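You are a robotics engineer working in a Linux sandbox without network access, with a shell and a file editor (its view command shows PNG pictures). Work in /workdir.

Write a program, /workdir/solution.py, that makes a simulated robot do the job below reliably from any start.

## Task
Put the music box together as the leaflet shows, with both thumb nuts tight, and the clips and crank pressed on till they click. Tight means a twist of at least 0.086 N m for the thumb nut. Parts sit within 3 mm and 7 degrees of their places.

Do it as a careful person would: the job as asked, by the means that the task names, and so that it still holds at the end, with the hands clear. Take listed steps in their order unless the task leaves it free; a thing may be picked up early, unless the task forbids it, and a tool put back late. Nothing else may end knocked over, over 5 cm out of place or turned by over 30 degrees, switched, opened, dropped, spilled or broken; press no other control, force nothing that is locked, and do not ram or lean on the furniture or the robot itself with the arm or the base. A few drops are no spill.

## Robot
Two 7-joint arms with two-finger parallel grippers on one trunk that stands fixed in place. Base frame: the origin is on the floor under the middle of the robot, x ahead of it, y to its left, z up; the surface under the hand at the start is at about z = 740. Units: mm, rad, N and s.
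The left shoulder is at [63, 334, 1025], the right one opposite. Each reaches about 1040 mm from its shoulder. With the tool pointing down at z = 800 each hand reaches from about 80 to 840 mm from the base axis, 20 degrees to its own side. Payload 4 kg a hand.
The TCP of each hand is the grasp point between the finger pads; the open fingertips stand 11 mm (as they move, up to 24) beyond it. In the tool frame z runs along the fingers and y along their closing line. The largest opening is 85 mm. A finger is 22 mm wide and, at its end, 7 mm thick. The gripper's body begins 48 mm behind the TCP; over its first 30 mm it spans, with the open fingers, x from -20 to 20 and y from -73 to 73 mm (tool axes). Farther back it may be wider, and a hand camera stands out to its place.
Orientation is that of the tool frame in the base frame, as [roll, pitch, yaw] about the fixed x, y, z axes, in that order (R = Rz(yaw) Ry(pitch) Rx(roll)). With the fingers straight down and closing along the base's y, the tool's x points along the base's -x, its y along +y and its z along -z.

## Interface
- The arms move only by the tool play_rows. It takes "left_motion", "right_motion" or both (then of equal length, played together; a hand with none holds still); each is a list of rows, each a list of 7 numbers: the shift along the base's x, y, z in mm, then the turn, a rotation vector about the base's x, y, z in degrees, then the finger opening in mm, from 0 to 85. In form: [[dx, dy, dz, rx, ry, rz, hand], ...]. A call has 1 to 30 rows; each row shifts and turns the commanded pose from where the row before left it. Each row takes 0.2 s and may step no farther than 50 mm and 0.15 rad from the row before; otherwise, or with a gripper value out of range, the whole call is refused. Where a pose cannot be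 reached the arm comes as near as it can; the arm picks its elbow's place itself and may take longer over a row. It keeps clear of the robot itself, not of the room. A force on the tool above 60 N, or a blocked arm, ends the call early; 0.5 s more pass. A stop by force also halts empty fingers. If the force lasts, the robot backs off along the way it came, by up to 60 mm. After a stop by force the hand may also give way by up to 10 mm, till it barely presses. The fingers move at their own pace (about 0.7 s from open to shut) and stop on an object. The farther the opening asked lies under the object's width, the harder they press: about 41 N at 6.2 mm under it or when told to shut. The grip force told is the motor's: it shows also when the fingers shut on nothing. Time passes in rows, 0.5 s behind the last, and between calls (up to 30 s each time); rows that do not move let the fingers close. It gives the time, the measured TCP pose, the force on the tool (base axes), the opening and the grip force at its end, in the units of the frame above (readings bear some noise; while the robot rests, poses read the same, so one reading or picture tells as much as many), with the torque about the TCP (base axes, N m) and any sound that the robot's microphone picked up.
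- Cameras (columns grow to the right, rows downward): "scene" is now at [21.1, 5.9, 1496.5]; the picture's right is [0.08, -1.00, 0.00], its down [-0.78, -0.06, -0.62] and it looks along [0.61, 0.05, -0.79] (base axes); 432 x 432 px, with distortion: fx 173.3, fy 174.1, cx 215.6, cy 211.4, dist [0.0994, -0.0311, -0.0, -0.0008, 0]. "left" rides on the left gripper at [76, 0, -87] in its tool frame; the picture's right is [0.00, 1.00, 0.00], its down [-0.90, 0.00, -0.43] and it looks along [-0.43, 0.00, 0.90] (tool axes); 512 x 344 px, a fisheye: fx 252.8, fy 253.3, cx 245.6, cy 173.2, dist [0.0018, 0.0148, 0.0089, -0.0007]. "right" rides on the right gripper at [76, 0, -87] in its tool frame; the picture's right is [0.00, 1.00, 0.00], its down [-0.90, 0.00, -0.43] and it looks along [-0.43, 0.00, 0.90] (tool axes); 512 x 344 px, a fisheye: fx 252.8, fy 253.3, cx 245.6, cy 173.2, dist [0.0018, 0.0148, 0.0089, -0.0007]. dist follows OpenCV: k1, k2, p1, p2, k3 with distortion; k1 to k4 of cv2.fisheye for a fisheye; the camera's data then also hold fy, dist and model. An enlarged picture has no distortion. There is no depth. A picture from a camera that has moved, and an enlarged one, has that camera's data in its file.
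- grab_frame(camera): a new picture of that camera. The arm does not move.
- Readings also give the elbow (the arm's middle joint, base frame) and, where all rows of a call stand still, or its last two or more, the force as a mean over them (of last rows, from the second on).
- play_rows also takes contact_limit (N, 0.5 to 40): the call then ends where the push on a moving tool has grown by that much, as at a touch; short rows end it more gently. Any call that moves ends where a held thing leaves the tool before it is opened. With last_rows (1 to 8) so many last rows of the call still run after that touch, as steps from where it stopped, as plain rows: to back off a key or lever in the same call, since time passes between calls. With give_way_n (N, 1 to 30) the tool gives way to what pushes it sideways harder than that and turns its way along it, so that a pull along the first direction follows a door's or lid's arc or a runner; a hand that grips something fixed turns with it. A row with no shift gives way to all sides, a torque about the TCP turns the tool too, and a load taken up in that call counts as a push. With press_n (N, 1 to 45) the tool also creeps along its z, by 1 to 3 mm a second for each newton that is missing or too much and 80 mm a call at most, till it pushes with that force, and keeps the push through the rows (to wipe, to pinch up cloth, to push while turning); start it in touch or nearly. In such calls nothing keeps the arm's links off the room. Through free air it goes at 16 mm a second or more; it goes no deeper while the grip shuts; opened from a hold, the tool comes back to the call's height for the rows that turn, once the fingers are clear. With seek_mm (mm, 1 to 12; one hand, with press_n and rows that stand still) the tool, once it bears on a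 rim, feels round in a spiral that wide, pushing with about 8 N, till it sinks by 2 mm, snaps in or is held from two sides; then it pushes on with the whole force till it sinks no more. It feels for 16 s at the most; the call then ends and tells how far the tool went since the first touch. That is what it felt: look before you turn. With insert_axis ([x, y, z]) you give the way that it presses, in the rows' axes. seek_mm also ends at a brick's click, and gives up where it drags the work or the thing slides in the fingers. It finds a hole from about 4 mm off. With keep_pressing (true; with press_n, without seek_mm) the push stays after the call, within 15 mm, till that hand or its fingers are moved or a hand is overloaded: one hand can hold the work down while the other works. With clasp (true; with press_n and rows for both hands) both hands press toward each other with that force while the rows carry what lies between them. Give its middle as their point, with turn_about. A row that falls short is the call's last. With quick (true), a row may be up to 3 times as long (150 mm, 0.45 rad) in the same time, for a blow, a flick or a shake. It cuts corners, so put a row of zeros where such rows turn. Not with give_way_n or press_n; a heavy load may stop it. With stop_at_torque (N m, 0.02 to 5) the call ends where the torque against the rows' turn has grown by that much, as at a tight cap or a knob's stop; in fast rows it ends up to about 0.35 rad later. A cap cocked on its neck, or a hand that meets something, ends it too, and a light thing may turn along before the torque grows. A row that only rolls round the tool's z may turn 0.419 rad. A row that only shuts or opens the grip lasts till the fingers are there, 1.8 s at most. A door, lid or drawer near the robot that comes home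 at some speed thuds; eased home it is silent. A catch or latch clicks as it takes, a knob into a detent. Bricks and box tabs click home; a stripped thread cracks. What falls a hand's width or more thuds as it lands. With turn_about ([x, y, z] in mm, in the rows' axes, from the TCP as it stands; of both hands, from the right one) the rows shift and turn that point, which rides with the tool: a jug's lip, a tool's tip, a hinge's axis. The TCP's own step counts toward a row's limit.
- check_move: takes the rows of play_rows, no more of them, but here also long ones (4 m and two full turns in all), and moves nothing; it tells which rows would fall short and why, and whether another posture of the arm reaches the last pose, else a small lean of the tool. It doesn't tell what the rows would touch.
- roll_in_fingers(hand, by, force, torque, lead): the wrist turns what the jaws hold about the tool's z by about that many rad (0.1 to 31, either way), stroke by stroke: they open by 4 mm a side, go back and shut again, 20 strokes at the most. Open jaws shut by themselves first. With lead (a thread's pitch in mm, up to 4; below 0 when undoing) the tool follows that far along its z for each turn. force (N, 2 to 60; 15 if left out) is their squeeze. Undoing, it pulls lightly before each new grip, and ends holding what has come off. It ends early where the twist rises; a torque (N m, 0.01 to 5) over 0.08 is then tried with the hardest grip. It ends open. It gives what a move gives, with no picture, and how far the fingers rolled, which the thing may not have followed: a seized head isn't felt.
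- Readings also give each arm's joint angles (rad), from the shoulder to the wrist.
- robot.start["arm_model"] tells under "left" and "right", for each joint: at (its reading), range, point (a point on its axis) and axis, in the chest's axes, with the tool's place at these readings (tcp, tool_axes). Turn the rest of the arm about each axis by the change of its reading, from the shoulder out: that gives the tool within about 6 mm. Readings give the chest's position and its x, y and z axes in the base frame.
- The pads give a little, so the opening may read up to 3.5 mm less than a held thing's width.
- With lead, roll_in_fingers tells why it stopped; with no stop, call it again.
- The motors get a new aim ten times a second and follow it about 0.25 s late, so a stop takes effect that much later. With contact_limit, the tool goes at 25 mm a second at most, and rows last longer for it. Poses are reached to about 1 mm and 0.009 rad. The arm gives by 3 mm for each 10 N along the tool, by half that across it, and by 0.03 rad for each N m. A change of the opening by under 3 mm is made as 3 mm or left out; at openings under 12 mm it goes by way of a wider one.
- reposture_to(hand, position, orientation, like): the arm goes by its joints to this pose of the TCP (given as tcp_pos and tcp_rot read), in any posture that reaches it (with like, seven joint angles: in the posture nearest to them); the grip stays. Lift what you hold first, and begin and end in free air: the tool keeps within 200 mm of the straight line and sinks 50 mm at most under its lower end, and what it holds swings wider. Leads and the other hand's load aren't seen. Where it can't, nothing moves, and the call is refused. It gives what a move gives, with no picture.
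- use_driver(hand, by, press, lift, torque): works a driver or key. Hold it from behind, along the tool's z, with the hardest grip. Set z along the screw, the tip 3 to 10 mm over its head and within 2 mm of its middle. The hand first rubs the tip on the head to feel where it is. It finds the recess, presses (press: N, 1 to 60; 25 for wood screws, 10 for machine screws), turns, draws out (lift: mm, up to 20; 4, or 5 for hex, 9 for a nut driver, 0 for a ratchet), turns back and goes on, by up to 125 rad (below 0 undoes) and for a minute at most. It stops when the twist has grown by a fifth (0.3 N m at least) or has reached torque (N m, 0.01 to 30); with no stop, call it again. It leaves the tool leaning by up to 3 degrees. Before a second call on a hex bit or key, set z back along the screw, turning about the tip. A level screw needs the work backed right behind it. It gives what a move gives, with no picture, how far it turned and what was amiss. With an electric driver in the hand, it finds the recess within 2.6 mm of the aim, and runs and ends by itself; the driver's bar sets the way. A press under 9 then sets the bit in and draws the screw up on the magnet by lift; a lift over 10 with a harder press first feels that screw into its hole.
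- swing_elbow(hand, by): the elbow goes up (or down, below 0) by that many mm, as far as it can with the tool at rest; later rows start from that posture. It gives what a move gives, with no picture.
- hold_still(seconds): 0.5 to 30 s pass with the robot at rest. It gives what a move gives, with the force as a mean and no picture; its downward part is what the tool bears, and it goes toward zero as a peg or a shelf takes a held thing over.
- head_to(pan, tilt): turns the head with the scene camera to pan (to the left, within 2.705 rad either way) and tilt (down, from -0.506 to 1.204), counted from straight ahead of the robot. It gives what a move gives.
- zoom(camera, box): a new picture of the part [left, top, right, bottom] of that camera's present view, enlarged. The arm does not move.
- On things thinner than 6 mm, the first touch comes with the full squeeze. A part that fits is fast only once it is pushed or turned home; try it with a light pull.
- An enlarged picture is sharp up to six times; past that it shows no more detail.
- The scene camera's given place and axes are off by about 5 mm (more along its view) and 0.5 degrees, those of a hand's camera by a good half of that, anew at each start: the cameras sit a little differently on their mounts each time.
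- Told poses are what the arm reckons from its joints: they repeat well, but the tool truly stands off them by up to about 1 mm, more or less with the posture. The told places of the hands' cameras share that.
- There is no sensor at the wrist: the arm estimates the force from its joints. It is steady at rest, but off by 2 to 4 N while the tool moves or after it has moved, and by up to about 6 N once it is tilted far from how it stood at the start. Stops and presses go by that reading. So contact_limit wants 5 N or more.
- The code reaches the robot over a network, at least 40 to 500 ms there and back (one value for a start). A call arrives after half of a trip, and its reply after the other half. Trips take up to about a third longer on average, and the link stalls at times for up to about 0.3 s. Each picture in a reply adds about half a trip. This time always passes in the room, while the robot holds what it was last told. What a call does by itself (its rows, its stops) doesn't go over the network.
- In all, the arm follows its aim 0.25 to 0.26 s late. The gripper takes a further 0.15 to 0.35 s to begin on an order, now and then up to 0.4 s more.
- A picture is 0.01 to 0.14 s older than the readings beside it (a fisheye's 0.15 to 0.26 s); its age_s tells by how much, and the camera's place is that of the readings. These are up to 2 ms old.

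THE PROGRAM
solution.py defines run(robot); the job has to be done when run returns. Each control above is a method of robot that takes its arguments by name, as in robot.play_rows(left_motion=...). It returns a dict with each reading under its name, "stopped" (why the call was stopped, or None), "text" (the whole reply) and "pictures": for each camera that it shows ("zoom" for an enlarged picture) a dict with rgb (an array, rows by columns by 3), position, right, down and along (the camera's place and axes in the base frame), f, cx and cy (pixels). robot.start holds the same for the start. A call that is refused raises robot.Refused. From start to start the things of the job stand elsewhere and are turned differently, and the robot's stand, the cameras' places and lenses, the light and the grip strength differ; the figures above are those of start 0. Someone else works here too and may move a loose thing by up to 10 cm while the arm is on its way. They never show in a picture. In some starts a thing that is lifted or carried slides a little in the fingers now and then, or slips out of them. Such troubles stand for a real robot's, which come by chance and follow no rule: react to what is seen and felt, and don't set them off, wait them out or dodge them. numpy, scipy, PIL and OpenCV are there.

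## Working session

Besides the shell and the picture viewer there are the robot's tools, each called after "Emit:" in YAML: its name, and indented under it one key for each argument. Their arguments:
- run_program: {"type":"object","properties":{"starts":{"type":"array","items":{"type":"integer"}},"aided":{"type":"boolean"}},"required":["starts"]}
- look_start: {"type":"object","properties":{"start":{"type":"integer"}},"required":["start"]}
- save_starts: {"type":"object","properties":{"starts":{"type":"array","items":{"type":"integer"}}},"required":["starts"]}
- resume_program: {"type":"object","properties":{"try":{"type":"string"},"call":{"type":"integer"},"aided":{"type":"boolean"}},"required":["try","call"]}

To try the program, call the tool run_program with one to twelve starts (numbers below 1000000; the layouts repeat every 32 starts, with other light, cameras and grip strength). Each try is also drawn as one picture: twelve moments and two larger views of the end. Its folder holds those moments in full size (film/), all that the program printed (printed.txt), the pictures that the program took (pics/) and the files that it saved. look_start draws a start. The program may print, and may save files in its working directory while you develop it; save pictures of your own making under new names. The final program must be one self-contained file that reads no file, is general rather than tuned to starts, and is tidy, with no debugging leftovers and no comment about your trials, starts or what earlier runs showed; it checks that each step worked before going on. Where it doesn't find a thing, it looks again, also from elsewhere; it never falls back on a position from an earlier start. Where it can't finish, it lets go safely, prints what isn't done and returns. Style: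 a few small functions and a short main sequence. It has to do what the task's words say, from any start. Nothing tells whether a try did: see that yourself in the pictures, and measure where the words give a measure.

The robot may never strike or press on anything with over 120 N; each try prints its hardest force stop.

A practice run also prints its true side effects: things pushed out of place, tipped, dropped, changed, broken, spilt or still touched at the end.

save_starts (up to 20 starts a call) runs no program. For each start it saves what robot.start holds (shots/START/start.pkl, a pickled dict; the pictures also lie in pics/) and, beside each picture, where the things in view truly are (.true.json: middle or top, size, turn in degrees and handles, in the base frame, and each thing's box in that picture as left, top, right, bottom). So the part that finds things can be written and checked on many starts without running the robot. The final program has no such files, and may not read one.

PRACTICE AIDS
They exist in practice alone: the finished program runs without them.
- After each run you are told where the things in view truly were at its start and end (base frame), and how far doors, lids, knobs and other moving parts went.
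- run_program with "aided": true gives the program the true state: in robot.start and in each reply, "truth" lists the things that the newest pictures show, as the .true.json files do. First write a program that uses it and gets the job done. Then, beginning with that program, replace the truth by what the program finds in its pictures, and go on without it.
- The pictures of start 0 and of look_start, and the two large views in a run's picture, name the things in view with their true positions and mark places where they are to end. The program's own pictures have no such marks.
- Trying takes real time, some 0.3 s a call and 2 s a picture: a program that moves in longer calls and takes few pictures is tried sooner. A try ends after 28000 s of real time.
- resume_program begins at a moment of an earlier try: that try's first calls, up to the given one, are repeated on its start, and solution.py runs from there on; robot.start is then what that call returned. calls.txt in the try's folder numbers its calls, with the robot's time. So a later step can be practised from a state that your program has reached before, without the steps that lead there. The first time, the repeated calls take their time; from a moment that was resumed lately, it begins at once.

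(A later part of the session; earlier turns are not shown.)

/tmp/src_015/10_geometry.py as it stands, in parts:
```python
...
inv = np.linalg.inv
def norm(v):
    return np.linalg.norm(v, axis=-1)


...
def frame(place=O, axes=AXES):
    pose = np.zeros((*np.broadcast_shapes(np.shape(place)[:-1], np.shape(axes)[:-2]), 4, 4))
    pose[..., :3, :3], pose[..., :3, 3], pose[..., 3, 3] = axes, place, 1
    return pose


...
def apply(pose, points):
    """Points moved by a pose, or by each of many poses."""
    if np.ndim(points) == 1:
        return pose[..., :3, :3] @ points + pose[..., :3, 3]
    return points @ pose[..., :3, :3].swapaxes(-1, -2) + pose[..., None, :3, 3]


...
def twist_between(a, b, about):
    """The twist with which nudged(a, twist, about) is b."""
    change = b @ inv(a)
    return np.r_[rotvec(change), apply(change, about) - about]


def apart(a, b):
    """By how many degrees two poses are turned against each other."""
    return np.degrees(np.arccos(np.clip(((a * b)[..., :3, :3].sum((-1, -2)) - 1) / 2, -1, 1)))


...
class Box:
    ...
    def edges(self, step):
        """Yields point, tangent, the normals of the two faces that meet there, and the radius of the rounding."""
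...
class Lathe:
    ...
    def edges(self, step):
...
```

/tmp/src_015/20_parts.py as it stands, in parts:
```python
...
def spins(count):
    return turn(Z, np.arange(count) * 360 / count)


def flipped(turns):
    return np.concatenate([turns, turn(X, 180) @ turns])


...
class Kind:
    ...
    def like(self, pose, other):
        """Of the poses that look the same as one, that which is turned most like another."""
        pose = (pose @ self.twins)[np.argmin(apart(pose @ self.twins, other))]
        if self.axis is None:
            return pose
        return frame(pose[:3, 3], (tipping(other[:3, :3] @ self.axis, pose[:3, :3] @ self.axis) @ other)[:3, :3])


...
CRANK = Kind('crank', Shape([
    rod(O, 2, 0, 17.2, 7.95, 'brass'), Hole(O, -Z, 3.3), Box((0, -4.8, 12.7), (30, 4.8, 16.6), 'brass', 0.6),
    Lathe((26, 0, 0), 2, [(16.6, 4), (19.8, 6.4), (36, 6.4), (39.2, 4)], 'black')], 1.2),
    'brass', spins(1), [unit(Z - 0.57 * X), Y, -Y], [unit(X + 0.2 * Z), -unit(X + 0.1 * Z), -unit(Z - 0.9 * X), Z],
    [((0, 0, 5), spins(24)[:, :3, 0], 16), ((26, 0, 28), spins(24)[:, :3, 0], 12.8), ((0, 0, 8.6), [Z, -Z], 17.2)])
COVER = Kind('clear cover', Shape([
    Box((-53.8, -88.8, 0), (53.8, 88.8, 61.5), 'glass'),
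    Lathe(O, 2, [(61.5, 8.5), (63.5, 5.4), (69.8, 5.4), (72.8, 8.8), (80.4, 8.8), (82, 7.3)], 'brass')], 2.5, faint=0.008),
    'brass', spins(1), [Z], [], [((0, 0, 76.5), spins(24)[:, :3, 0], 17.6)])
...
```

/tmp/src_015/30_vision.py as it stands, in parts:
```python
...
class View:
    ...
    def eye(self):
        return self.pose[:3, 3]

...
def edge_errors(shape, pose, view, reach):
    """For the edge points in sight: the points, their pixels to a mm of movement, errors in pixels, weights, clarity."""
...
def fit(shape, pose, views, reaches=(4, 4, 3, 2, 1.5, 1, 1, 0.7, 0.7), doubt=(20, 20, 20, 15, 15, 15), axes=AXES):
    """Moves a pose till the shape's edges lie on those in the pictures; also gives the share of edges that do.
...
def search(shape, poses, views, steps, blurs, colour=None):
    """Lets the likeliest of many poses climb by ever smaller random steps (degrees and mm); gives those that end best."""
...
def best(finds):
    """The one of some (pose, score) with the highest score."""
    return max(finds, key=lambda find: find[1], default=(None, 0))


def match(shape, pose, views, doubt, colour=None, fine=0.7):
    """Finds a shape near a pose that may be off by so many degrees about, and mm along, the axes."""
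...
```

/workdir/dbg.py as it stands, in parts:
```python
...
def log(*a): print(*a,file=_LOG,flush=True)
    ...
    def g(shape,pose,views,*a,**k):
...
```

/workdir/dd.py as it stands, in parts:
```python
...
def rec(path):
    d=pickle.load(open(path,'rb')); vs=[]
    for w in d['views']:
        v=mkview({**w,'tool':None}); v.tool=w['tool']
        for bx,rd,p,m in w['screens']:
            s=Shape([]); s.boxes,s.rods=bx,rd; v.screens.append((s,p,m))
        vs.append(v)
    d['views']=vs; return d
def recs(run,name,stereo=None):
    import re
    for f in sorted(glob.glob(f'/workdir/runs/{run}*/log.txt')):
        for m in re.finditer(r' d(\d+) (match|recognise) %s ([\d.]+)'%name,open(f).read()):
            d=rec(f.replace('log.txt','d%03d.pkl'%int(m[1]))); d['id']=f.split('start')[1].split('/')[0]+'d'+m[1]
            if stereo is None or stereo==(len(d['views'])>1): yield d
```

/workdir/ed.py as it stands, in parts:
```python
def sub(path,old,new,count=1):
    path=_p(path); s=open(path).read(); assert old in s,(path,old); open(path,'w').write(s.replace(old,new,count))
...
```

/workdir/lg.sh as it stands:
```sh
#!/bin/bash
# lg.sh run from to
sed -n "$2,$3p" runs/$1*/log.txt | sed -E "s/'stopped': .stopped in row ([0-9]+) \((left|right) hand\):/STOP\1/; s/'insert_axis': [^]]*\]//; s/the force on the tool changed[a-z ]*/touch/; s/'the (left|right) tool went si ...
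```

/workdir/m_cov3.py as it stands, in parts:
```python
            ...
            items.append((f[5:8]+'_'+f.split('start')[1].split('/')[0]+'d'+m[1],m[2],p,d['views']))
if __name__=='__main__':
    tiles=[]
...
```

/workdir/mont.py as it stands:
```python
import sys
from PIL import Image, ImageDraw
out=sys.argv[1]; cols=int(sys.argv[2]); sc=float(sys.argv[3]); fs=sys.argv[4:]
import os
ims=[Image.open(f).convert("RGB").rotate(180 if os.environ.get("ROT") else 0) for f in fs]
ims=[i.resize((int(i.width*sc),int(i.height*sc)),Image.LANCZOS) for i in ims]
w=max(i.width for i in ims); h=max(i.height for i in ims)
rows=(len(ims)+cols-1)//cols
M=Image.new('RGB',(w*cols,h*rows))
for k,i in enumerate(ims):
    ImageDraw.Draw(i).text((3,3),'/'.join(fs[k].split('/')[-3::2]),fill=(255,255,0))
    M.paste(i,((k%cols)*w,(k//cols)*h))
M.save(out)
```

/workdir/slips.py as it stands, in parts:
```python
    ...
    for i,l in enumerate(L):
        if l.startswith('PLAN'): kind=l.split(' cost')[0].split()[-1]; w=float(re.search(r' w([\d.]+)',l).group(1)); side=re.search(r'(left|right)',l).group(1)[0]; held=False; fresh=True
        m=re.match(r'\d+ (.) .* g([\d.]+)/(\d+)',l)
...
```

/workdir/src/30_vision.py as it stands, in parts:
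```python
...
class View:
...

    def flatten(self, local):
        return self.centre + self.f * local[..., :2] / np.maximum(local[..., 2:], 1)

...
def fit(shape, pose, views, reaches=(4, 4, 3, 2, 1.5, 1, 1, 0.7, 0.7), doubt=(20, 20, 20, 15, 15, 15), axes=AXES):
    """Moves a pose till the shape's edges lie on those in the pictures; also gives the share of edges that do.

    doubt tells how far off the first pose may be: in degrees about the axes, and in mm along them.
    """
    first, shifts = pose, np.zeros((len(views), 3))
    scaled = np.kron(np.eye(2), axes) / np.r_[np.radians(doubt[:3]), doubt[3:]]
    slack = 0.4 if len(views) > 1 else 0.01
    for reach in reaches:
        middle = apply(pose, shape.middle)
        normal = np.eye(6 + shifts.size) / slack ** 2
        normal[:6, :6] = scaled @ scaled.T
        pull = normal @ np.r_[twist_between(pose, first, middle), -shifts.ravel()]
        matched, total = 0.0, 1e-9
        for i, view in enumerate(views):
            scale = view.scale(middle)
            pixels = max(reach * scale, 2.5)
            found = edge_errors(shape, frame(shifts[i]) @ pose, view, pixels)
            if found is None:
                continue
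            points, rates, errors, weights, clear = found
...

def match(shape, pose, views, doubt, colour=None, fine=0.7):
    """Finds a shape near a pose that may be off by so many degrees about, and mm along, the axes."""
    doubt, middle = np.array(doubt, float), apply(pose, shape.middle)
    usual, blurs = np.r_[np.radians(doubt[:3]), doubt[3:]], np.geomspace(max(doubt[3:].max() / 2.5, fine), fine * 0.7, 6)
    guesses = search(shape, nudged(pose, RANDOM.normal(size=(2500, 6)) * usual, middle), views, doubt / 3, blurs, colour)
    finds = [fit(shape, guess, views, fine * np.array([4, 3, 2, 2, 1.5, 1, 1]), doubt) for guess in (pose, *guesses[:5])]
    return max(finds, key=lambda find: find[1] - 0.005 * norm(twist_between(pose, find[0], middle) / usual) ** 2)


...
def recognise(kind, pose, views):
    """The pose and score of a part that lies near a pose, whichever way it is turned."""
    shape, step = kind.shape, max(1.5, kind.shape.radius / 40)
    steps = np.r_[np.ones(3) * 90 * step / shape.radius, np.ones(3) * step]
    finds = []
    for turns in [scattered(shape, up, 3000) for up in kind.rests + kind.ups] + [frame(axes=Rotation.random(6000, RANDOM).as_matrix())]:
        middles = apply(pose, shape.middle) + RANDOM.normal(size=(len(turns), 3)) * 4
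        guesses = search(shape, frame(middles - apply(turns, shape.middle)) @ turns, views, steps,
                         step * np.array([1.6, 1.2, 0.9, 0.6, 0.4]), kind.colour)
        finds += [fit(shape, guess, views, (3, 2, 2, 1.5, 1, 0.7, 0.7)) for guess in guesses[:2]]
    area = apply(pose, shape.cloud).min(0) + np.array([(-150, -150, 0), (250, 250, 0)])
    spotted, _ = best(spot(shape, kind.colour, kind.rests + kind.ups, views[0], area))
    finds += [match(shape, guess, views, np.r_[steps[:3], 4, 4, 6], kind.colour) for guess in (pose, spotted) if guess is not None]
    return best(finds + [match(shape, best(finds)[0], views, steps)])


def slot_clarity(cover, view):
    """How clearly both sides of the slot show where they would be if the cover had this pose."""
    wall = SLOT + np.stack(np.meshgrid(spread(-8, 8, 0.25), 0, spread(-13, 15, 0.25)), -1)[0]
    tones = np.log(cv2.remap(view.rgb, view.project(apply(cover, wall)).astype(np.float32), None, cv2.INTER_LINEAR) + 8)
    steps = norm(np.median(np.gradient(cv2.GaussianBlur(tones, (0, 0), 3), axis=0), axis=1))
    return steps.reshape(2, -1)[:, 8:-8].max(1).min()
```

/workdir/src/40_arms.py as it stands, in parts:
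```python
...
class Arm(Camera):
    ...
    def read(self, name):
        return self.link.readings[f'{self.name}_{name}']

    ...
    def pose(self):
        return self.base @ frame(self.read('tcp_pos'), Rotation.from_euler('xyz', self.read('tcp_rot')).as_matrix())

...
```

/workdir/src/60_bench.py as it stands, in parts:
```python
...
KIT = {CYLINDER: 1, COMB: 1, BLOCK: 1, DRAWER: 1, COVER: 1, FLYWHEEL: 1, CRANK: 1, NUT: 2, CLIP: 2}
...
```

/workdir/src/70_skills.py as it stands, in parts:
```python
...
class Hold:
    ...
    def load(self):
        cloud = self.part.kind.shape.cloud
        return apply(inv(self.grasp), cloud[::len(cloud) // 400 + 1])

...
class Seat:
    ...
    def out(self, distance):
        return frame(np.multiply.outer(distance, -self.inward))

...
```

View /workdir/v/a.png

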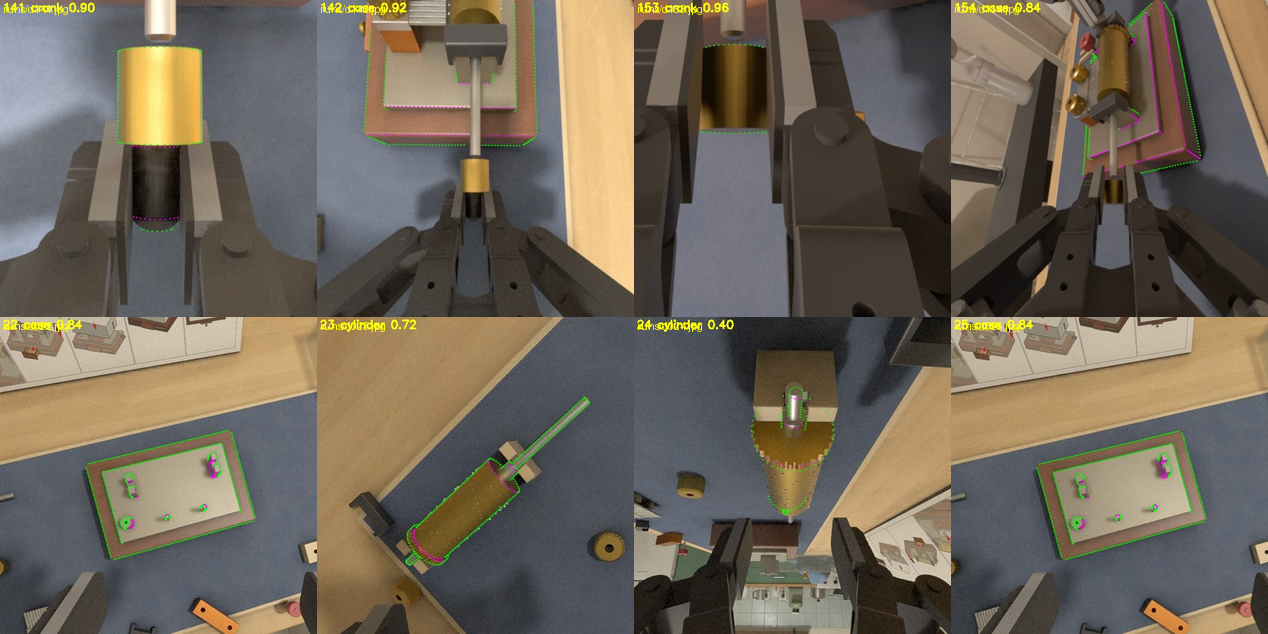

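```bash
cd /workdir; cat > t.py <<'E'
import re,glob,collections,numpy as np
vec=lambda s:np.array(s.split(),float)
for f in sorted(glob.glob('runs/01[56]*/log.txt')):
    L=open(f).read().split('\n'); out=collections.defaultdict(list); kind=None; held=False; first=[]
    for i,l in enumerate(L):
        if l.startswith('PLAN'): kind=l.split(' cost')[0].split()[-1][:3]; side=re.search(r'(left|right)',l).group(1)[0]
        m=re.match(r'\d+ (.) \w+ n\d+ d\[(.*?)\] -> \[(.*?)\] F\[(.*?)\] g([\d.]+)/(\d+)',l)
        if m and kind and m[1]==side:
            held=float(m[5])>3 and int(m[6])>10
            if kind=='cra' and held and 'contact_limit\': 7' in l and abs(vec(m[2])[1]-14)<.3: first.append('x' if 'stopped' in l else 'o')
        m=re.search(r'match case ([\d.]+) at \[(.*?)\]',l)
        if m and held: out[kind+side].append(vec(m[2])[2]-42.5)
    print(f[5:-8],' '.join(f'{k}{np.median(v[1:] or v):+.1f}' for k,v in out.items()),''.join(first))
E
python3 t.py
```

```text
015_start0 cyll-0.2 clil+0.4 clir+0.9 flyl-0.2 blol+0.2 coml+0.2 nutl+0.2 nutr+0.2 drar+0.5 dral-0.2 crar+1.0 o
015_start1 cyll-0.1 clir+0.1 clil+0.1 flyr+0.5 blol-0.2 comr+0.4 nutl-0.1 nutr+0.4 drar-0.1 crar+0.2 covr-0.1 
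015_start10 cyll-0.0 clil+0.4 clir+2.1 flyr+0.8 blor+1.1 comr+1.2 nutr+1.2 drar+1.2 
015_start14 cyll-0.4 clil-0.1 clir+0.7 
015_start2 cyll-0.6 clil-0.5 flyl-0.5 blol-0.2 coml-0.4 nutl-0.1 nutr+0.4 drar-0.3 
015_start4 cyll-0.6 clil-0.2 clir-0.1 flyl-0.5 blor-0.1 comr-0.1 nutr+0.1 drar+0.1 crar+0.4 covr-0.3 
015_start5 cyll+0.4 clir+0.5 clil+0.4 flyl+0.2 blor+0.4 coml+0.6 nutl+0.4 drar-0.2 crar+0.4 covr+0.2 
015_start7 cyll+0.3 clil+1.7 clir+0.2 flyr+0.2 blor+0.2 coml+0.1 nutl-0.0 drar-0.2 crar+0.5 x
016_start0 cyll+0.6 clil+1.4 clir+0.4 flyl+0.9 blol+1.1 coml+0.4 nutl+0.6 nutr+0.8 drar-0.0 crar+0.3 covr+0.5 o
016_start10 cyll-0.2 clir+1.5 clil+0.5 flyr+0.4 blor+0.8 comr+0.7 nutr+0.5 drar+0.4 crar+1.7 covr+0.5 xo
016_start12 cyll-0.9 clil-0.7 clir+0.1 flyl-1.1 blol-0.7 coml-0.8 nutl-1.0 drar-0.4 crar-0.9 covr+0.3 o
016_start14 cyll+0.0 clil-0.1 clir+0.8 flyr+1.5 blor+1.6 comr+1.6 nutl-0.1 nutr+1.1 drar+0.3 crar+1.8 covr+1.0 xxxxxxo
016_start16 cyll+0.1 clil-0.3 flyl-0.1 blol+0.1 coml+0.3 nutl+0.3 drar-0.0 crar-0.3 covr+2.7 o
016_start2 cyll-0.5 clil-0.4 flyl-0.5 blol-0.2 coml-0.1 nutl-0.3 drar-0.3 crar+0.3 covr-0.5 o
016_start6 cyll+0.0 clil-0.1 clir+0.4 flyl-0.5 blol+0.0 coml+0.0 nutl+0.0 
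016_start7 cyll+0.1 clil+1.1 clir+0.7 flyr+0.3 blor+0.5 coml+0.3 nutl-0.0 drar-0.3 crar+1.5 covr+0.2 xxxxxo
016_start8 cyll+0.4 clir+1.6 clil+0.5 flyr+0.4 blor+0.8 comr+0.9 nutr+0.3 drar-0.1 crar+0.9 covr-0.1 o
016_start9 cyll+0.9 clil+1.2 flyr+0.2 blol+0.6 coml+1.0 nutl+0.9 drar-0.1 dral-0.0 crar+0.6 covr+0.3 xo
```

```bash
cd /workdir; ./lg.sh 016_start8 212 227 130; echo; ./lg.sh 016_start7 294 312 130; echo; ./lg.sh 016_start14 175 186 130
```

```text
 TRUTH bearing clip [ 15. 55. 112.] {'yaw': -89.0, 'tilt': 1}
177 r n18 d[204.1 -56.61 61.96] -> [ 15.41 30.19 119.19] F[1.2 0. 1.1] g33.7/30 
 d49 match clip 0.94 at [ 16.13 50.79 113.95] moved [-0.24 0.25 0.08] [ 2.22 0.22 -0.09]
 d50 match case 0.90 at [-3.05 -0.71 43.38] moved [-0.54 -2.26 0.88] [0.13 0.15 0.12]
180 r swin n1 d[0 0 0] -> [ 15.12 30.3 118.99] F[ 1.7 -0.7 0.9] g33.7/31 {'by': 77.15977613288214} 
 TRUTH bearing clip [14. 53. 94.] {'yaw': -88.0, 'tilt': 2}
181 r n4 d[ -0.45 -1.22 -17.39] -> [ 14.37 29.03 101.69] F[ 2.1 -0.9 1.5] g33.7/31 
 d51 match clip 0.95 at [15.02 49.49 95.98] moved [-0.17 0.32 -0.64] [-0.01 1.54 0.43]
 d52 match case 0.94 at [-3.14 -0.92 43.28] moved [ 0.02 -0.32 0.78] [ 0.11 0.18 -0.06]
184 r n3 d[ 0.49 -0.31 -8.38] -> [14.77 29.02 98.79] F[-0.3 -2.8 7.8] g33.7/31 
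185 r n2 d[ 0.09 -0.31 -5.48] -> [14.87 29.21 98.39] F[-2.5 -2.7 13. ] g33.7/31 
 TRUTH bearing clip [15. 53. 90.] {'yaw': -88.0, 'tilt': 1}
186 r n2 d[-0.01 -0.51 -5.08] -> [15.37 29.19 97.09] F[-4.2 -3.8 17.9] g33.7/31 
187 r n2 d[-0.51 -0.51 -3.78] -> [14.88 29.41 96.49] F[-4.3 -3.2 22. ] g33.7/31 
TROUBLE the right arm does not get there
 TRUTH bearing clip [ 14. 51. 100.] {'yaw': -88.0, 'tilt': 2}

 TRUTH bearing clip [-117. 310. 35.] {'yaw': 177.0, 'tilt': 90}
240 r n14 d[-1.3 0.09 29.97] -> [-122.24 303. 54.13] F[-0.4 1.7 -0.8] g33.5/35 {cl: 15} 
 d57 match clip 0.65 at [-121.09 310.61 34.06] moved [-2.01 0.32 1.31] [-3.75 1. 0.49]
 d58 match clip 0.76 at [-122.5 309.11 21.57] moved [ -3.42 -1.17 -11.18] [-11.79 6.93 0.42]
 TRUTH bearing clip [ 20. -77. 114.] {'yaw': -90.0, 'tilt': 6}
242 r n26 d[ 108.46 -408.54 68.48] -> [ 20.18 -95.32 122.33] F[ 0. 2.1 -1. ] g33.5/35 
 d59 match clip 0.81 at [ 18.57 -62.84 113.16] moved [ 0.04 0.48 -0.07] [ 1.57 -0.48 -8.67]
 d60 match case 0.81 at [-1.3 -0.3 42.45] moved [-2.34 0.4 -0.05] [-0.16 -0.04 -0.05]
 TRUTH bearing clip [ 19. -76. 98.] {'yaw': -89.0, 'tilt': 8}
245 r n4 d[ -1.28 1.45 -15.84] -> [ 19.36 -93.88 107.13] F[-0.2 1.1 -0.7] g33.5/35 
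 d61 match clip 0.78 at [ 17.43 -62.83 97.08] moved [ 0.02 -0.48 -0.03] [-1.5 -0.42 -0.86]
 d62 match case 0.80 at [-1.31 -0.32 42.53] moved [-0.04 0.1 0.03] [-0.15 -0.03 0.06]
 TRUTH bearing clip [ 19. -75. 88.] {'yaw': -89.0, 'tilt': 7}
248 r n3 d[ -0.66 0. -10.14] -> [ 19.14 -93.7 97.03] F[-1.9 0.6 -1.5] g33.5/35 
 d63 match clip 0.79 at [ 17.24 -62.1 87.4 ] moved [ 0.14 -0.1 -0.27] [ 0.88 0.19 -0.22]
 d64 match case 0.78 at [-1.37 -0.22 42.38] moved [-0.08 0.2 -0.12] [-0.2 -0.11 0.01]
251 r n2 d[-0.57 0.16 0.56] -> [ 18.25 -93.78 97.73] F[-1.3 0.4 -1.5] g33.5/35 
 TRUTH bearing clip [ 18. -75. 80.] {'yaw': -90.0, 'tilt': 7}
252 r n7 d[-0. 0. -9.] -> [ 17.93 -93.61 89.03] F[ 0.7 -0.5 -1.7] g33.5/35 {cl: 7} 

PLAN bearing clip cost 4.90 left w9.5 last=False from [-173. 321. 6.] tilts 1 0 end [-119. 320. 6.] cpu 14
135 l n29 d[-184.99 273.46 -55.8 ] -> [-175.38 320.58 73.75] F[ 0.7 -0.1 -0.7] g0.0/25 
136 l n3 -> [-175.28 320.59 73.85] F[ 0.3 0. -0.7] g24.0/0 
 d40 match clip 0.87 at [-173.4 321.1 5.78] moved [-0.13 0.54 -0.68] [-1. -1.43 -0.07]
 TRUTH bearing clip [-114. 286. 6.] {'yaw': 164.0, 'tilt': 90}
138 l n2 d[ -2.21 2.59 -16.3 ] -> [-177.65 322.81 57.55] F[-0.6 0.5 1.1] g24.0/0 
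 TRUTH bearing clip [-104. 281. 6.] {'yaw': 169.0, 'tilt': 90}
139 l n14 d[ 0.54 0.06 -29.99] -> [-177.27 323.62 27.45] F[0.4 1.9 2.2] g24.0/0 {cl: 7} 
140 l n3 -> [-177.17 323.63 27.65] F[0.2 1.8 2.2] g0.0/31 
141 l n3 -> [-177.17 323.63 27.65] F[0.2 1.8 2.2] g16.8/0 
TROUBLE the fingers missed the bearing clip
142 l n14 d[-0.55 0.27 29.99] -> [-177.47 323.62 57.95] F[ 0. 0. -0.3] g16.8/0 {cl: 15} 
```

```bash
cd /workdir; rm -f v/a.png; R=runs/016_start; python3 mont.py v/a.png 4 0.62 ${R}8/d051.jpg ${R}8/d052.jpg ${R}7/d057.jpg ${R}7/d058.jpg; grep -n "TRUTH" runs/016_start8/log.txt | sed -n 15,45p | grep -v "bearing" | cut -c1-100; python3 - <<'E'
from dd import *
np.set_printoptions(precision=2,suppress=True)
d=rec('runs/016_start8/d052.pkl'); print(d['views'][0].tool, d['views'][0].eye)
E
```

```text
21:  TRUTH steel comb [-132.  214.   11.] {'yaw': -88.0, 'tilt': 0}
22:  TRUTH flywheel [-217. -125.   11.] {'yaw': 48.0, 'tilt': 0}
23:  TRUTH trinket drawer [-168. -314.   13.] {'yaw': 173.0, 'tilt': 2}
24:  TRUTH clear cover [ 104. -330.   41.] {'yaw': -177.0, 'tilt': 0}
27:  TRUTH thumb nut [-39. 268.   7.] {'yaw': -65.0, 'tilt': 0}
28:  TRUTH thumb nut [ 36. 434.   3.] {'yaw': -17.0, 'tilt': 29}
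29:  TRUTH crank [ -62. -276.   15.] {'yaw': 154.0, 'tilt': 30}
31:  TRUTH music box case [-5.  4. 41.] {'yaw': -88.0, 'tilt': 0}
32:  TRUTH music box work board [-50.   4.  10.] {'yaw': -88.0, 'tilt': 0}
33:  TRUTH music box leaflet [302.  41. 125.] {'yaw': -89.0, 'tilt': 0}
65:  TRUTH blue shorts [ 179. -613.   22.] {}
168:  TRUTH pin cylinder [ 54. 302.  54.] {'yaw': 2.0, 'tilt': 90}
172:  TRUTH pin cylinder [ 19. -35. 120.] {'yaw': 8.0, 'tilt': 91}
177:  TRUTH pin cylinder [ 19. -34.  89.] {'yaw': 12.0, 'tilt': 92}
182:  TRUTH pin cylinder [ 17. -33.  81.] {'yaw': 12.0, 'tilt': 92}
189:  TRUTH pin cylinder [ 17. -31.  74.] {'yaw': -5.0, 'tilt': 89}
191:  TRUTH pin cylinder [ 14. -31.  70.] {'yaw': 2.0, 'tilt': 90}
229:  TRUTH pin cylinder [ 12. -31.  73.] {'yaw': 13.0, 'tilt': 95}
[[ -0.     1.     0.03  14.46]
 [  0.73  -0.02   0.69  29.2 ]
 [  0.69   0.03  -0.73 101.03]
 [  0.     0.     0.     1.  ]] [ 13.67  25.65 214.37]
```

View /workdir/v/a.png

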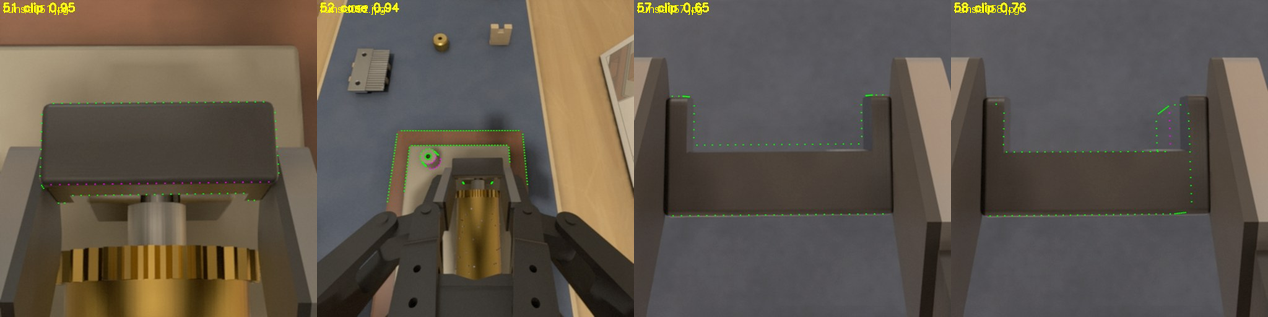

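```bash
cd /workdir; rm -rf /tmp/src_016; cp -r src /tmp/src_016; cat ed.py; sed -n 1,30p src/10_geometry.py; grep -n "axes" src/30_vision.py; cat dv.py | head -20
```

```text
def sub(path,old,new,count=1):
    path=_p(path); s=open(path).read(); assert old in s,(path,old); open(path,'w').write(s.replace(old,new,count))
def span(path,start,end,new):
    path=_p(path); s=open(path).read(); a=s.index(start); b=s.index(end,a+1) if end else len(s); open(path,'w').write(s[:a]+new+s[b:])
def _p(p):
    import glob
    return glob.glob(f'/workdir/src/{p}*')[0] if isinstance(p,int) else p
"""Puts the music box together as its leaflet shows.

Every part is described as a few solids. Poses come from fitting these solids to enlarged camera pictures;
grasps are planned so that the hand is clear both where a part lies and where it goes. Lengths are in mm.
"""
import copy
import itertools
from contextlib import contextmanager, nullcontext, suppress
from dataclasses import dataclass
from functools import cache, cached_property

import cv2
import numpy as np
from scipy.spatial.transform import Rotation

# ---------------------------------------------------------------- poses (4 x 4 matrices)

O = np.zeros(3)
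X, Y, Z = AXES = np.eye(3)
RANDOM = np.random.default_rng(0)
inv = np.linalg.inv


def norm(v):
    return np.linalg.norm(v, axis=-1)


def unit(v):
    return v / np.maximum(norm(v), 1e-9)[..., None]

15:        axes = Rotation.from_matrix(np.column_stack([picture[k] for k in ('right', 'down', 'along')])).as_matrix()
16:        self.pose = frame(picture['position'], axes)
115:def fit(shape, pose, views, reaches=(4, 4, 3, 2, 1.5, 1, 1, 0.7, 0.7), doubt=(20, 20, 20, 15, 15, 15), axes=AXES):
118:    doubt tells how far off the first pose may be: in degrees about the axes, and in mm along them.
121:    scaled = np.kron(np.eye(2), axes) / np.r_[np.radians(doubt[:3]), doubt[3:]]
190:    """Finds a shape near a pose that may be off by so many degrees about, and mm along, the axes."""
240:    for turns in [scattered(shape, up, 3000) for up in kind.rests + kind.ups] + [frame(axes=Rotation.random(6000, RANDOM).as_matrix())]:
# dev: loads src and adds drawing + dimension fitting
from dev import *
import os
for _f in sorted(glob.glob('/workdir/src/*.py')): exec(compile(open(_f).read(),_f,'exec'))
def draw(view,items,crop=None,size=500,gamma=.75):
    pts=[]
    for shape,pose in items:
        p,t,w=shape.outline(apply(inv(pose),view.eye)); p=apply(pose,p); s=view.shows(p); pts.append((view.project(p[s]),w[s]))
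    im=(255*(view.rgb/255)**gamma).astype(np.uint8)
    if crop and len(pts[0][0]):
        a=pts[0][0]; c=(a.min(0)+a.max(0))/2; h=(a.max(0)-a.min(0)).max()/2*crop
    else: c=view.size/2; h=view.size.max()/2
    k=size/2/h; M=np.array([[k,0,size/2-k*c[0]],[0,k,size/2-k*c[1]]])
    im=cv2.warpAffine(im,M,(size,size),flags=cv2.INTER_CUBIC)
    for a,w in pts:
        for (u,v),ww in zip(a@M[:,:2].T+M[:,2],w): cv2.circle(im,(int(u*16),int(v*16)),10,(0,255,0) if ww>.9 else (255,0,255),-1,cv2.LINE_AA,4)
    return im
def fit_dims(make,dims,groups,free,iters=4,reaches=(2,1.5,1,.7),faint=.02):
    """groups: list of [pose,[views]]; each has own pose"""
    dims=dict(dims)
```

```bash
cd /workdir; cat > t.py <<'E'
from ed import *
sub(10,'from functools import cache, cached_property','from functools import cache, cached_property, partial')
sub(30,', doubt=(20, 20, 20, 15, 15, 15), axes=AXES):',', doubt=(20, 20, 20, 15, 15, 15)):')
sub(30,'''    scaled = np.kron(np.eye(2), axes) / np.r_[np.radians(doubt[:3]), doubt[3:]]
    slack = 0.4 if len(views) > 1 else 0.01
''','''    slack = np.r_[np.radians(doubt[:3]), doubt[3:], np.full(shifts.size, 0.4 if len(views) > 1 else 0.01)]
''')
sub(30,'''        middle = apply(pose, shape.middle)
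        normal = np.eye(6 + shifts.size) / slack ** 2
        normal[:6, :6] = scaled @ scaled.T
''','''        middle, normal = apply(pose, shape.middle), np.diag(slack ** -2.0)
''')
sub(30,'''    def flatten(self, local):''','''    def within(self, pose):
        """The same view in the frame of a pose."""
        view = copy.copy(self)
        view.pose, view.screens = inv(pose) @ self.pose, [(shape, inv(pose) @ at, margin) for shape, at, margin in self.screens]
        return view

    def flatten(self, local):''')
sub(30,'''def match(shape''','''def merit(shape, views, find):
    """Ranks (pose, score) of one shape so that each further edge that a pose explains counts for it."""
    found = (edge_errors(shape, find[0], view, 3) for view in views)
    return find[1] ** 2 * sum(edges[3].sum() for edges in found if edges)


def match(shape''')
sub(30,'''    return max(finds, key=lambda find: find[1] - 0.005 * norm(twist_between(pose, find[0], middle) / usual) ** 2)''',
'''    return max(finds, key=lambda find: merit(shape, views, find) * 0.985 ** norm(twist_between(pose, find[0], middle) / usual) ** 2)''')
sub(30,'''    return best(finds + [match(shape, best(finds)[0], views, steps)])''',
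'''    rank = partial(merit, shape, views)
    flips = frame(shape.middle) @ flipped(spins(2)) @ frame(-shape.middle)
    finds += [match(shape, guess, views, steps, kind.colour) for guess in max(finds, key=rank)[0] @ flips]
    return max(finds, key=rank)''')
E
python3 t.py
cat > m_hand.py <<'E'
# chains the in-hand looks of recorded runs with the present code; compares with truth
from dd import *
import re,sys,collections,time
np.set_printoptions(precision=1,suppress=True,linewidth=200)
vec=lambda s:np.array(s.split(),float)
SH={k.name.split()[-1]:k for k in KIT}
def holds(f):
    L=open(f).read().split('\n'); cur=None; side=None; truth=None; fresh=0
    for l in L:
        if l.startswith('PLAN'): kind=l.split(' cost')[0].split()[-1]; side=re.search(r'(left|right)',l).group(1)[0]; width=float(re.search(r' w([\d.]+)',l)[1])
        if not side: continue
        m=re.search(r'TRUTH (.*?) \[(.*?)\] (\{.*\})',l)
        if m and m[1].split()[-1]==kind: truth=(vec(m[2]),eval(m[3])); fresh=2
        m=re.match(r'\d+ (.) \w+ n\d+ d\[(.*?)\] -> \[(.*?)\] F\[(.*?)\] g([\d.]+)/(\d+)',l)
        if m and m[1]==side:
            fresh-=1; held=float(m[5])>3 and int(m[6])>10
            if held and cur is None: cur=[]
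            if not held and cur is not None:
                if cur: yield kind,side,width,cur
                cur=None
        m=re.search(r' d(\d+) match (\w+)',l)
        if m and m[2]==kind and cur is not None:
            if cur and cur[-1][-1]==int(m[1])-1 and lastm: cur[-1][-1]+=1
            else: cur.append([truth if fresh>0 else None,int(m[1]),int(m[1])])
        lastm=bool(m and m[2]==kind)
if __name__=='__main__':
  out=[]
  for f in sorted(glob.glob(f'runs/{sys.argv[1]}*/log.txt')):
    for kind,side,width,cur in holds(f):
        if sys.argv[3:] and kind not in sys.argv[3:]: continue
        K=SH[kind]; g=None; rows=[]
        for truth,a,b in cur[:4]:
            d=rec(f.replace('log.txt','d%03d.pkl'%a)); e=d if a==b else rec(f.replace('log.txt','d%03d.pkl'%b)); v=d['views'][0]
            if g is None: g=inv(v.tool)@d['prior']
            g,s=in_hand(K,g,v.within(v.tool))
            rows.append((a,truth,e['pose'],e['score'],v.tool@g,s))
        out.append((f[5:-8],kind,side,rows))
  pickle.dump(out,open(sys.argv[2],'wb'))
E
cat > t.py <<'E'
from ed import *
sub(30,'''def slot_clarity(''','''def in_hand(kind, pose, view):
    """The pose and score, in the tool's frame, of a held part that may have slid between the pads or, if round, rolled."""
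    roll = 8 if kind in (CRANK, COVER) else 2.5
    still = fit(kind.shape, pose, [view], (1.5, 1.5, 1, 0.7, 0.5, 0.4, 0.4), (1.5, 2, 1.5, 0.6, 0.6, 0.6))
    slid = [match(kind.shape, pose, [view], (roll, turned, roll, way, roll / 3, way), fine=0.4) for turned, way in ((6, 2), (16, 5))]
    found, score = max(still, *slid, key=lambda find: merit(kind.shape, [view], find) * (1.15 if find is still else 1))
    return kind.like(found, pose), score


def slot_clarity(''')
E
python3 t.py
cat > m_hand2.py <<'E'
from dd import *
import sys,collections
np.set_printoptions(precision=1,suppress=True,linewidth=200)
SH={k.name.split()[-1]:k for k in KIT}
D=[h for f in sys.argv[1:] for h in pickle.load(open(f,'rb'))]
off=collections.defaultdict(list); koff=collections.defaultdict(list)
def errs(kind,r): return [apply(p,SH[kind].shape.middle)-r[1][0] for p in (r[2],r[4])]
for run,kind,side,rows in D:
    for r in rows[1:]:
        if r[1]: koff[kind].append(errs(kind,r)[1])
koff={k:np.median(v,0) for k,v in koff.items()}
for run,kind,side,rows in D:
    for r in rows[1:]:
        if r[1]: off[run,side].append(errs(kind,r)[1]-koff[kind])
E=collections.defaultdict(list); S=collections.defaultdict(list)
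for run,kind,side,rows in D:
    S[kind]+=[(r[3],r[5]) for r in rows]
    rr=[r for r in rows[1:] if r[1]]
    if not rr: continue
    r=rr[-1]; e=np.array(errs(kind,r))-koff[kind]-np.median(off[run,side],0); E[kind].append(norm(e))
    if norm(e).max()>2.6: print(run,kind,side,'d',r[0],'old',e[0],'%.2f'%r[3],'new',e[1],'%.2f'%r[5],'turn %.0f'%apart(SH[kind].like(r[2],r[4]),r[4]))
for k,v in E.items(): print(k,len(v),koff[k],'mean',np.mean(v,0),'max',np.max(v,0),'score min %.2f %.2f'%tuple(np.min(S[k],0)),'p10 %.2f %.2f'%tuple(np.percentile(S[k],10,0)))
E
export OMP_NUM_THREADS=1 OPENBLAS_NUM_THREADS=1; time (python3 m_hand.py 016 /tmp/h16.pkl & python3 m_hand.py 015 /tmp/h15.pkl; wait); python3 m_hand2.py /tmp/h15.pkl /tmp/h16.pkl
```

```text
015_start0 cylinder l d 24 old [-0.1 -0.9  2.2] 0.73 new [ 0.6 -0.  -7.3] 0.68 turn 15
015_start0 clip l d 38 old [-1.6  0.6 -2.6] 0.89 new [-1.5  0.5 -2.3] 0.90 turn 1
015_start0 crank r d 137 old [ 8.8 -0.3 26.7] 0.44 new [ 9.9 -4.2 20.7] 0.31 turn 14
015_start1 clip l d 47 old [ 1.6  9.9 -4.9] 0.80 new [-0.1  5.6 -3.8] 0.73 turn 24
015_start10 drawer r d 122 old [-0.6  1.8 -7. ] 0.54 new [ 0.2  0.  -0.4] 0.76 turn 5
015_start14 cylinder l d 24 old [-0.1  0.3  0.3] 0.78 new [ 0.2  0.9 -3.2] 0.69 turn 3
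015_start14 clip l d 34 old [-0.6  1.   0.1] 0.95 new [-1.7 -1.4  2.5] 0.82 turn 12
015_start14 clip r d 56 old [-99.4 295.1 -65.4] 0.86 new [-98.7 294.4 -60.7] 0.83 turn 11
015_start14 clip r d 72 old [-29.2  64.7 -12.1] 0.96 new [-29.2  64.8 -12.1] 0.96 turn 0
015_start4 cylinder l d 24 old [-0.1 -0.  -4.6] 0.77 new [ 0.  -0.1 -3.6] 0.76 turn 1
015_start5 cylinder l d 26 old [ 1.1 -0.6 -1.1] 0.73 new [ 1.3  4.4 -5.1] 0.70 turn 0
015_start5 clip l d 54 old [-2.3 -0.8 -2. ] 0.93 new [-2.1 -0.9 -1.8] 0.91 turn 1
015_start7 cylinder l d 22 old [ 0.2 -0.1 -6.3] 0.74 new [ 0.2  0.  -5.6] 0.76 turn 1
015_start7 clip l d 42 old [0.6 2.3 1.8] 0.95 new [1.  1.6 1.7] 0.89 turn 6
015_start7 drawer r d 114 old [-1.8 -1.4 -2.8] 0.63 new [ 0.  -0.6 -0.3] 0.61 turn 3
016_start0 clip l d 35 old [-1.5 -2.5 -5. ] 0.95 new [-1.  -0.1 -0.1] 0.95 turn 17
016_start0 clip l d 43 old [-1.7 -0.6 -2.7] 0.87 new [-2.2 -0.4 -4.1] 0.86 turn 1
016_start10 clip r d 34 old [ 0.2  1.8 -9.8] 0.70 new [ 0.2 -0.4 -5.7] 0.80 turn 44
016_start10 clip l d 53 old [ 6.7  3.9 11.7] 0.88 new [ 6.7  3.9 11.7] 0.90 turn 0
016_start10 clip l d 64 old [-80.5 260.2 -17.4] 0.96 new [-80.5 260.5 -17.5] 0.95 turn 1
016_start12 cylinder l d 25 old [-0.5  0.1  0.9] 0.67 new [ -2.2  10.1 -16.6] 0.55 turn 9
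016_start14 clip l d 38 old [1.1 2.8 0.9] 0.91 new [ 0.4  0.8 -0.9] 0.91 turn 4
016_start14 clip r d 50 old [-0.9 -2.7  0. ] 0.95 new [-0.8 -2.7  0. ] 0.94 turn 0
016_start6 clip l d 37 old [-0.8 -2.7 -7.9] 0.95 new [-0.6 -0.5  0. ] 0.94 turn 13
016_start6 clip l d 49 old [-0.3  0.2 -2.2] 0.91 new [ 0.   0.9 -3.4] 0.87 turn 1
016_start6 clip l d 57 old [-0.2  1.3 -0. ] 0.90 new [ 0.6  3.2 -0.2] 0.84 turn 2
016_start6 clip l d 68 old [-0.2 -3.2 -4.7] 0.98 new [ 0.4 -1.   0.5] 0.96 turn 15
016_start7 cylinder l d 24 old [ -0.2   0.  -10.6] 0.75 new [ -2.4   7.9 -16.4] 0.58 turn 1
016_start7 clip l d 38 old [ -3.6  -7.2 -15.7] 0.90 new [ -3.4  -7.3 -15.1] 0.83 turn 4
016_start7 clip l d 50 old [ 0.4 -3.2 -5.7] 0.95 new [-0.1 -1.4  1.4] 0.95 turn 14
016_start7 clip r d 63 old [ 0.2 12.  -0.7] 0.79 new [-1.7  5.9 -0.7] 0.81 turn 10
016_start8 cylinder l d 42 old [-1.2 -0.7  3.1] 0.59 new [-1.3 -3.   5.8] 0.53 turn 2
016_start8 cover r d 256 old [-0.4 -1.2  0.2] 0.81 new [ 0.8  4.5 -9.1] 0.85 turn 0
016_start9 drawer l d 177 old [11.2 -0.1 -0.6] 0.76 new [11.2 -0.1 -0.6] 0.76 turn 0
cylinder 18 [ 0.3  0.4 -0.4] mean [2.2 4.5] max [10.6 19.6] score min 0.38 0.50 p10 0.58 0.58
clip 62 [0.4 0.2 0.7] mean [13.3 12.7] max [318.2 316.4] score min 0.65 0.69 p10 0.86 0.83
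flywheel 18 [-0. -0.  0.] mean [0.7 0.7] max [1.1 1.1] score min 0.83 0.83 p10 0.88 0.87
block 17 [-0.2 -0.3 -0.2] mean [0.6 0.6] max [1.2 1.1] score min 0.90 0.89 p10 0.93 0.92
comb 17 [-0.2 -0.  -0. ] mean [0.6 0.6] max [1.2 1. ] score min 0.77 0.74 p10 0.78 0.76
nut 39 [ 0.2 -0.3  0.6] mean [0.6 0.6] max [1.3 1.3] score min 0.94 0.93 p10 0.95 0.95
drawer 25 [-0.3 -0.2  0.5] mean [1.6 1.2] max [11.2 11.2] score min 0.54 0.61 p10 0.69 0.69
crank 25 [-0.   0.  -0.2] mean [2.3 2. ] max [28.1 23.3] score min 0.44 0.31 p10 0.85 0.84
cover 13 [-0.1  0.4  0.2] mean [0.7 1.4] max [ 1.3 10.2] score min 0.69 0.71 p10 0.78 0.78
real	6m7.216s
user	8m52.224s
sys	0m7.907s
```

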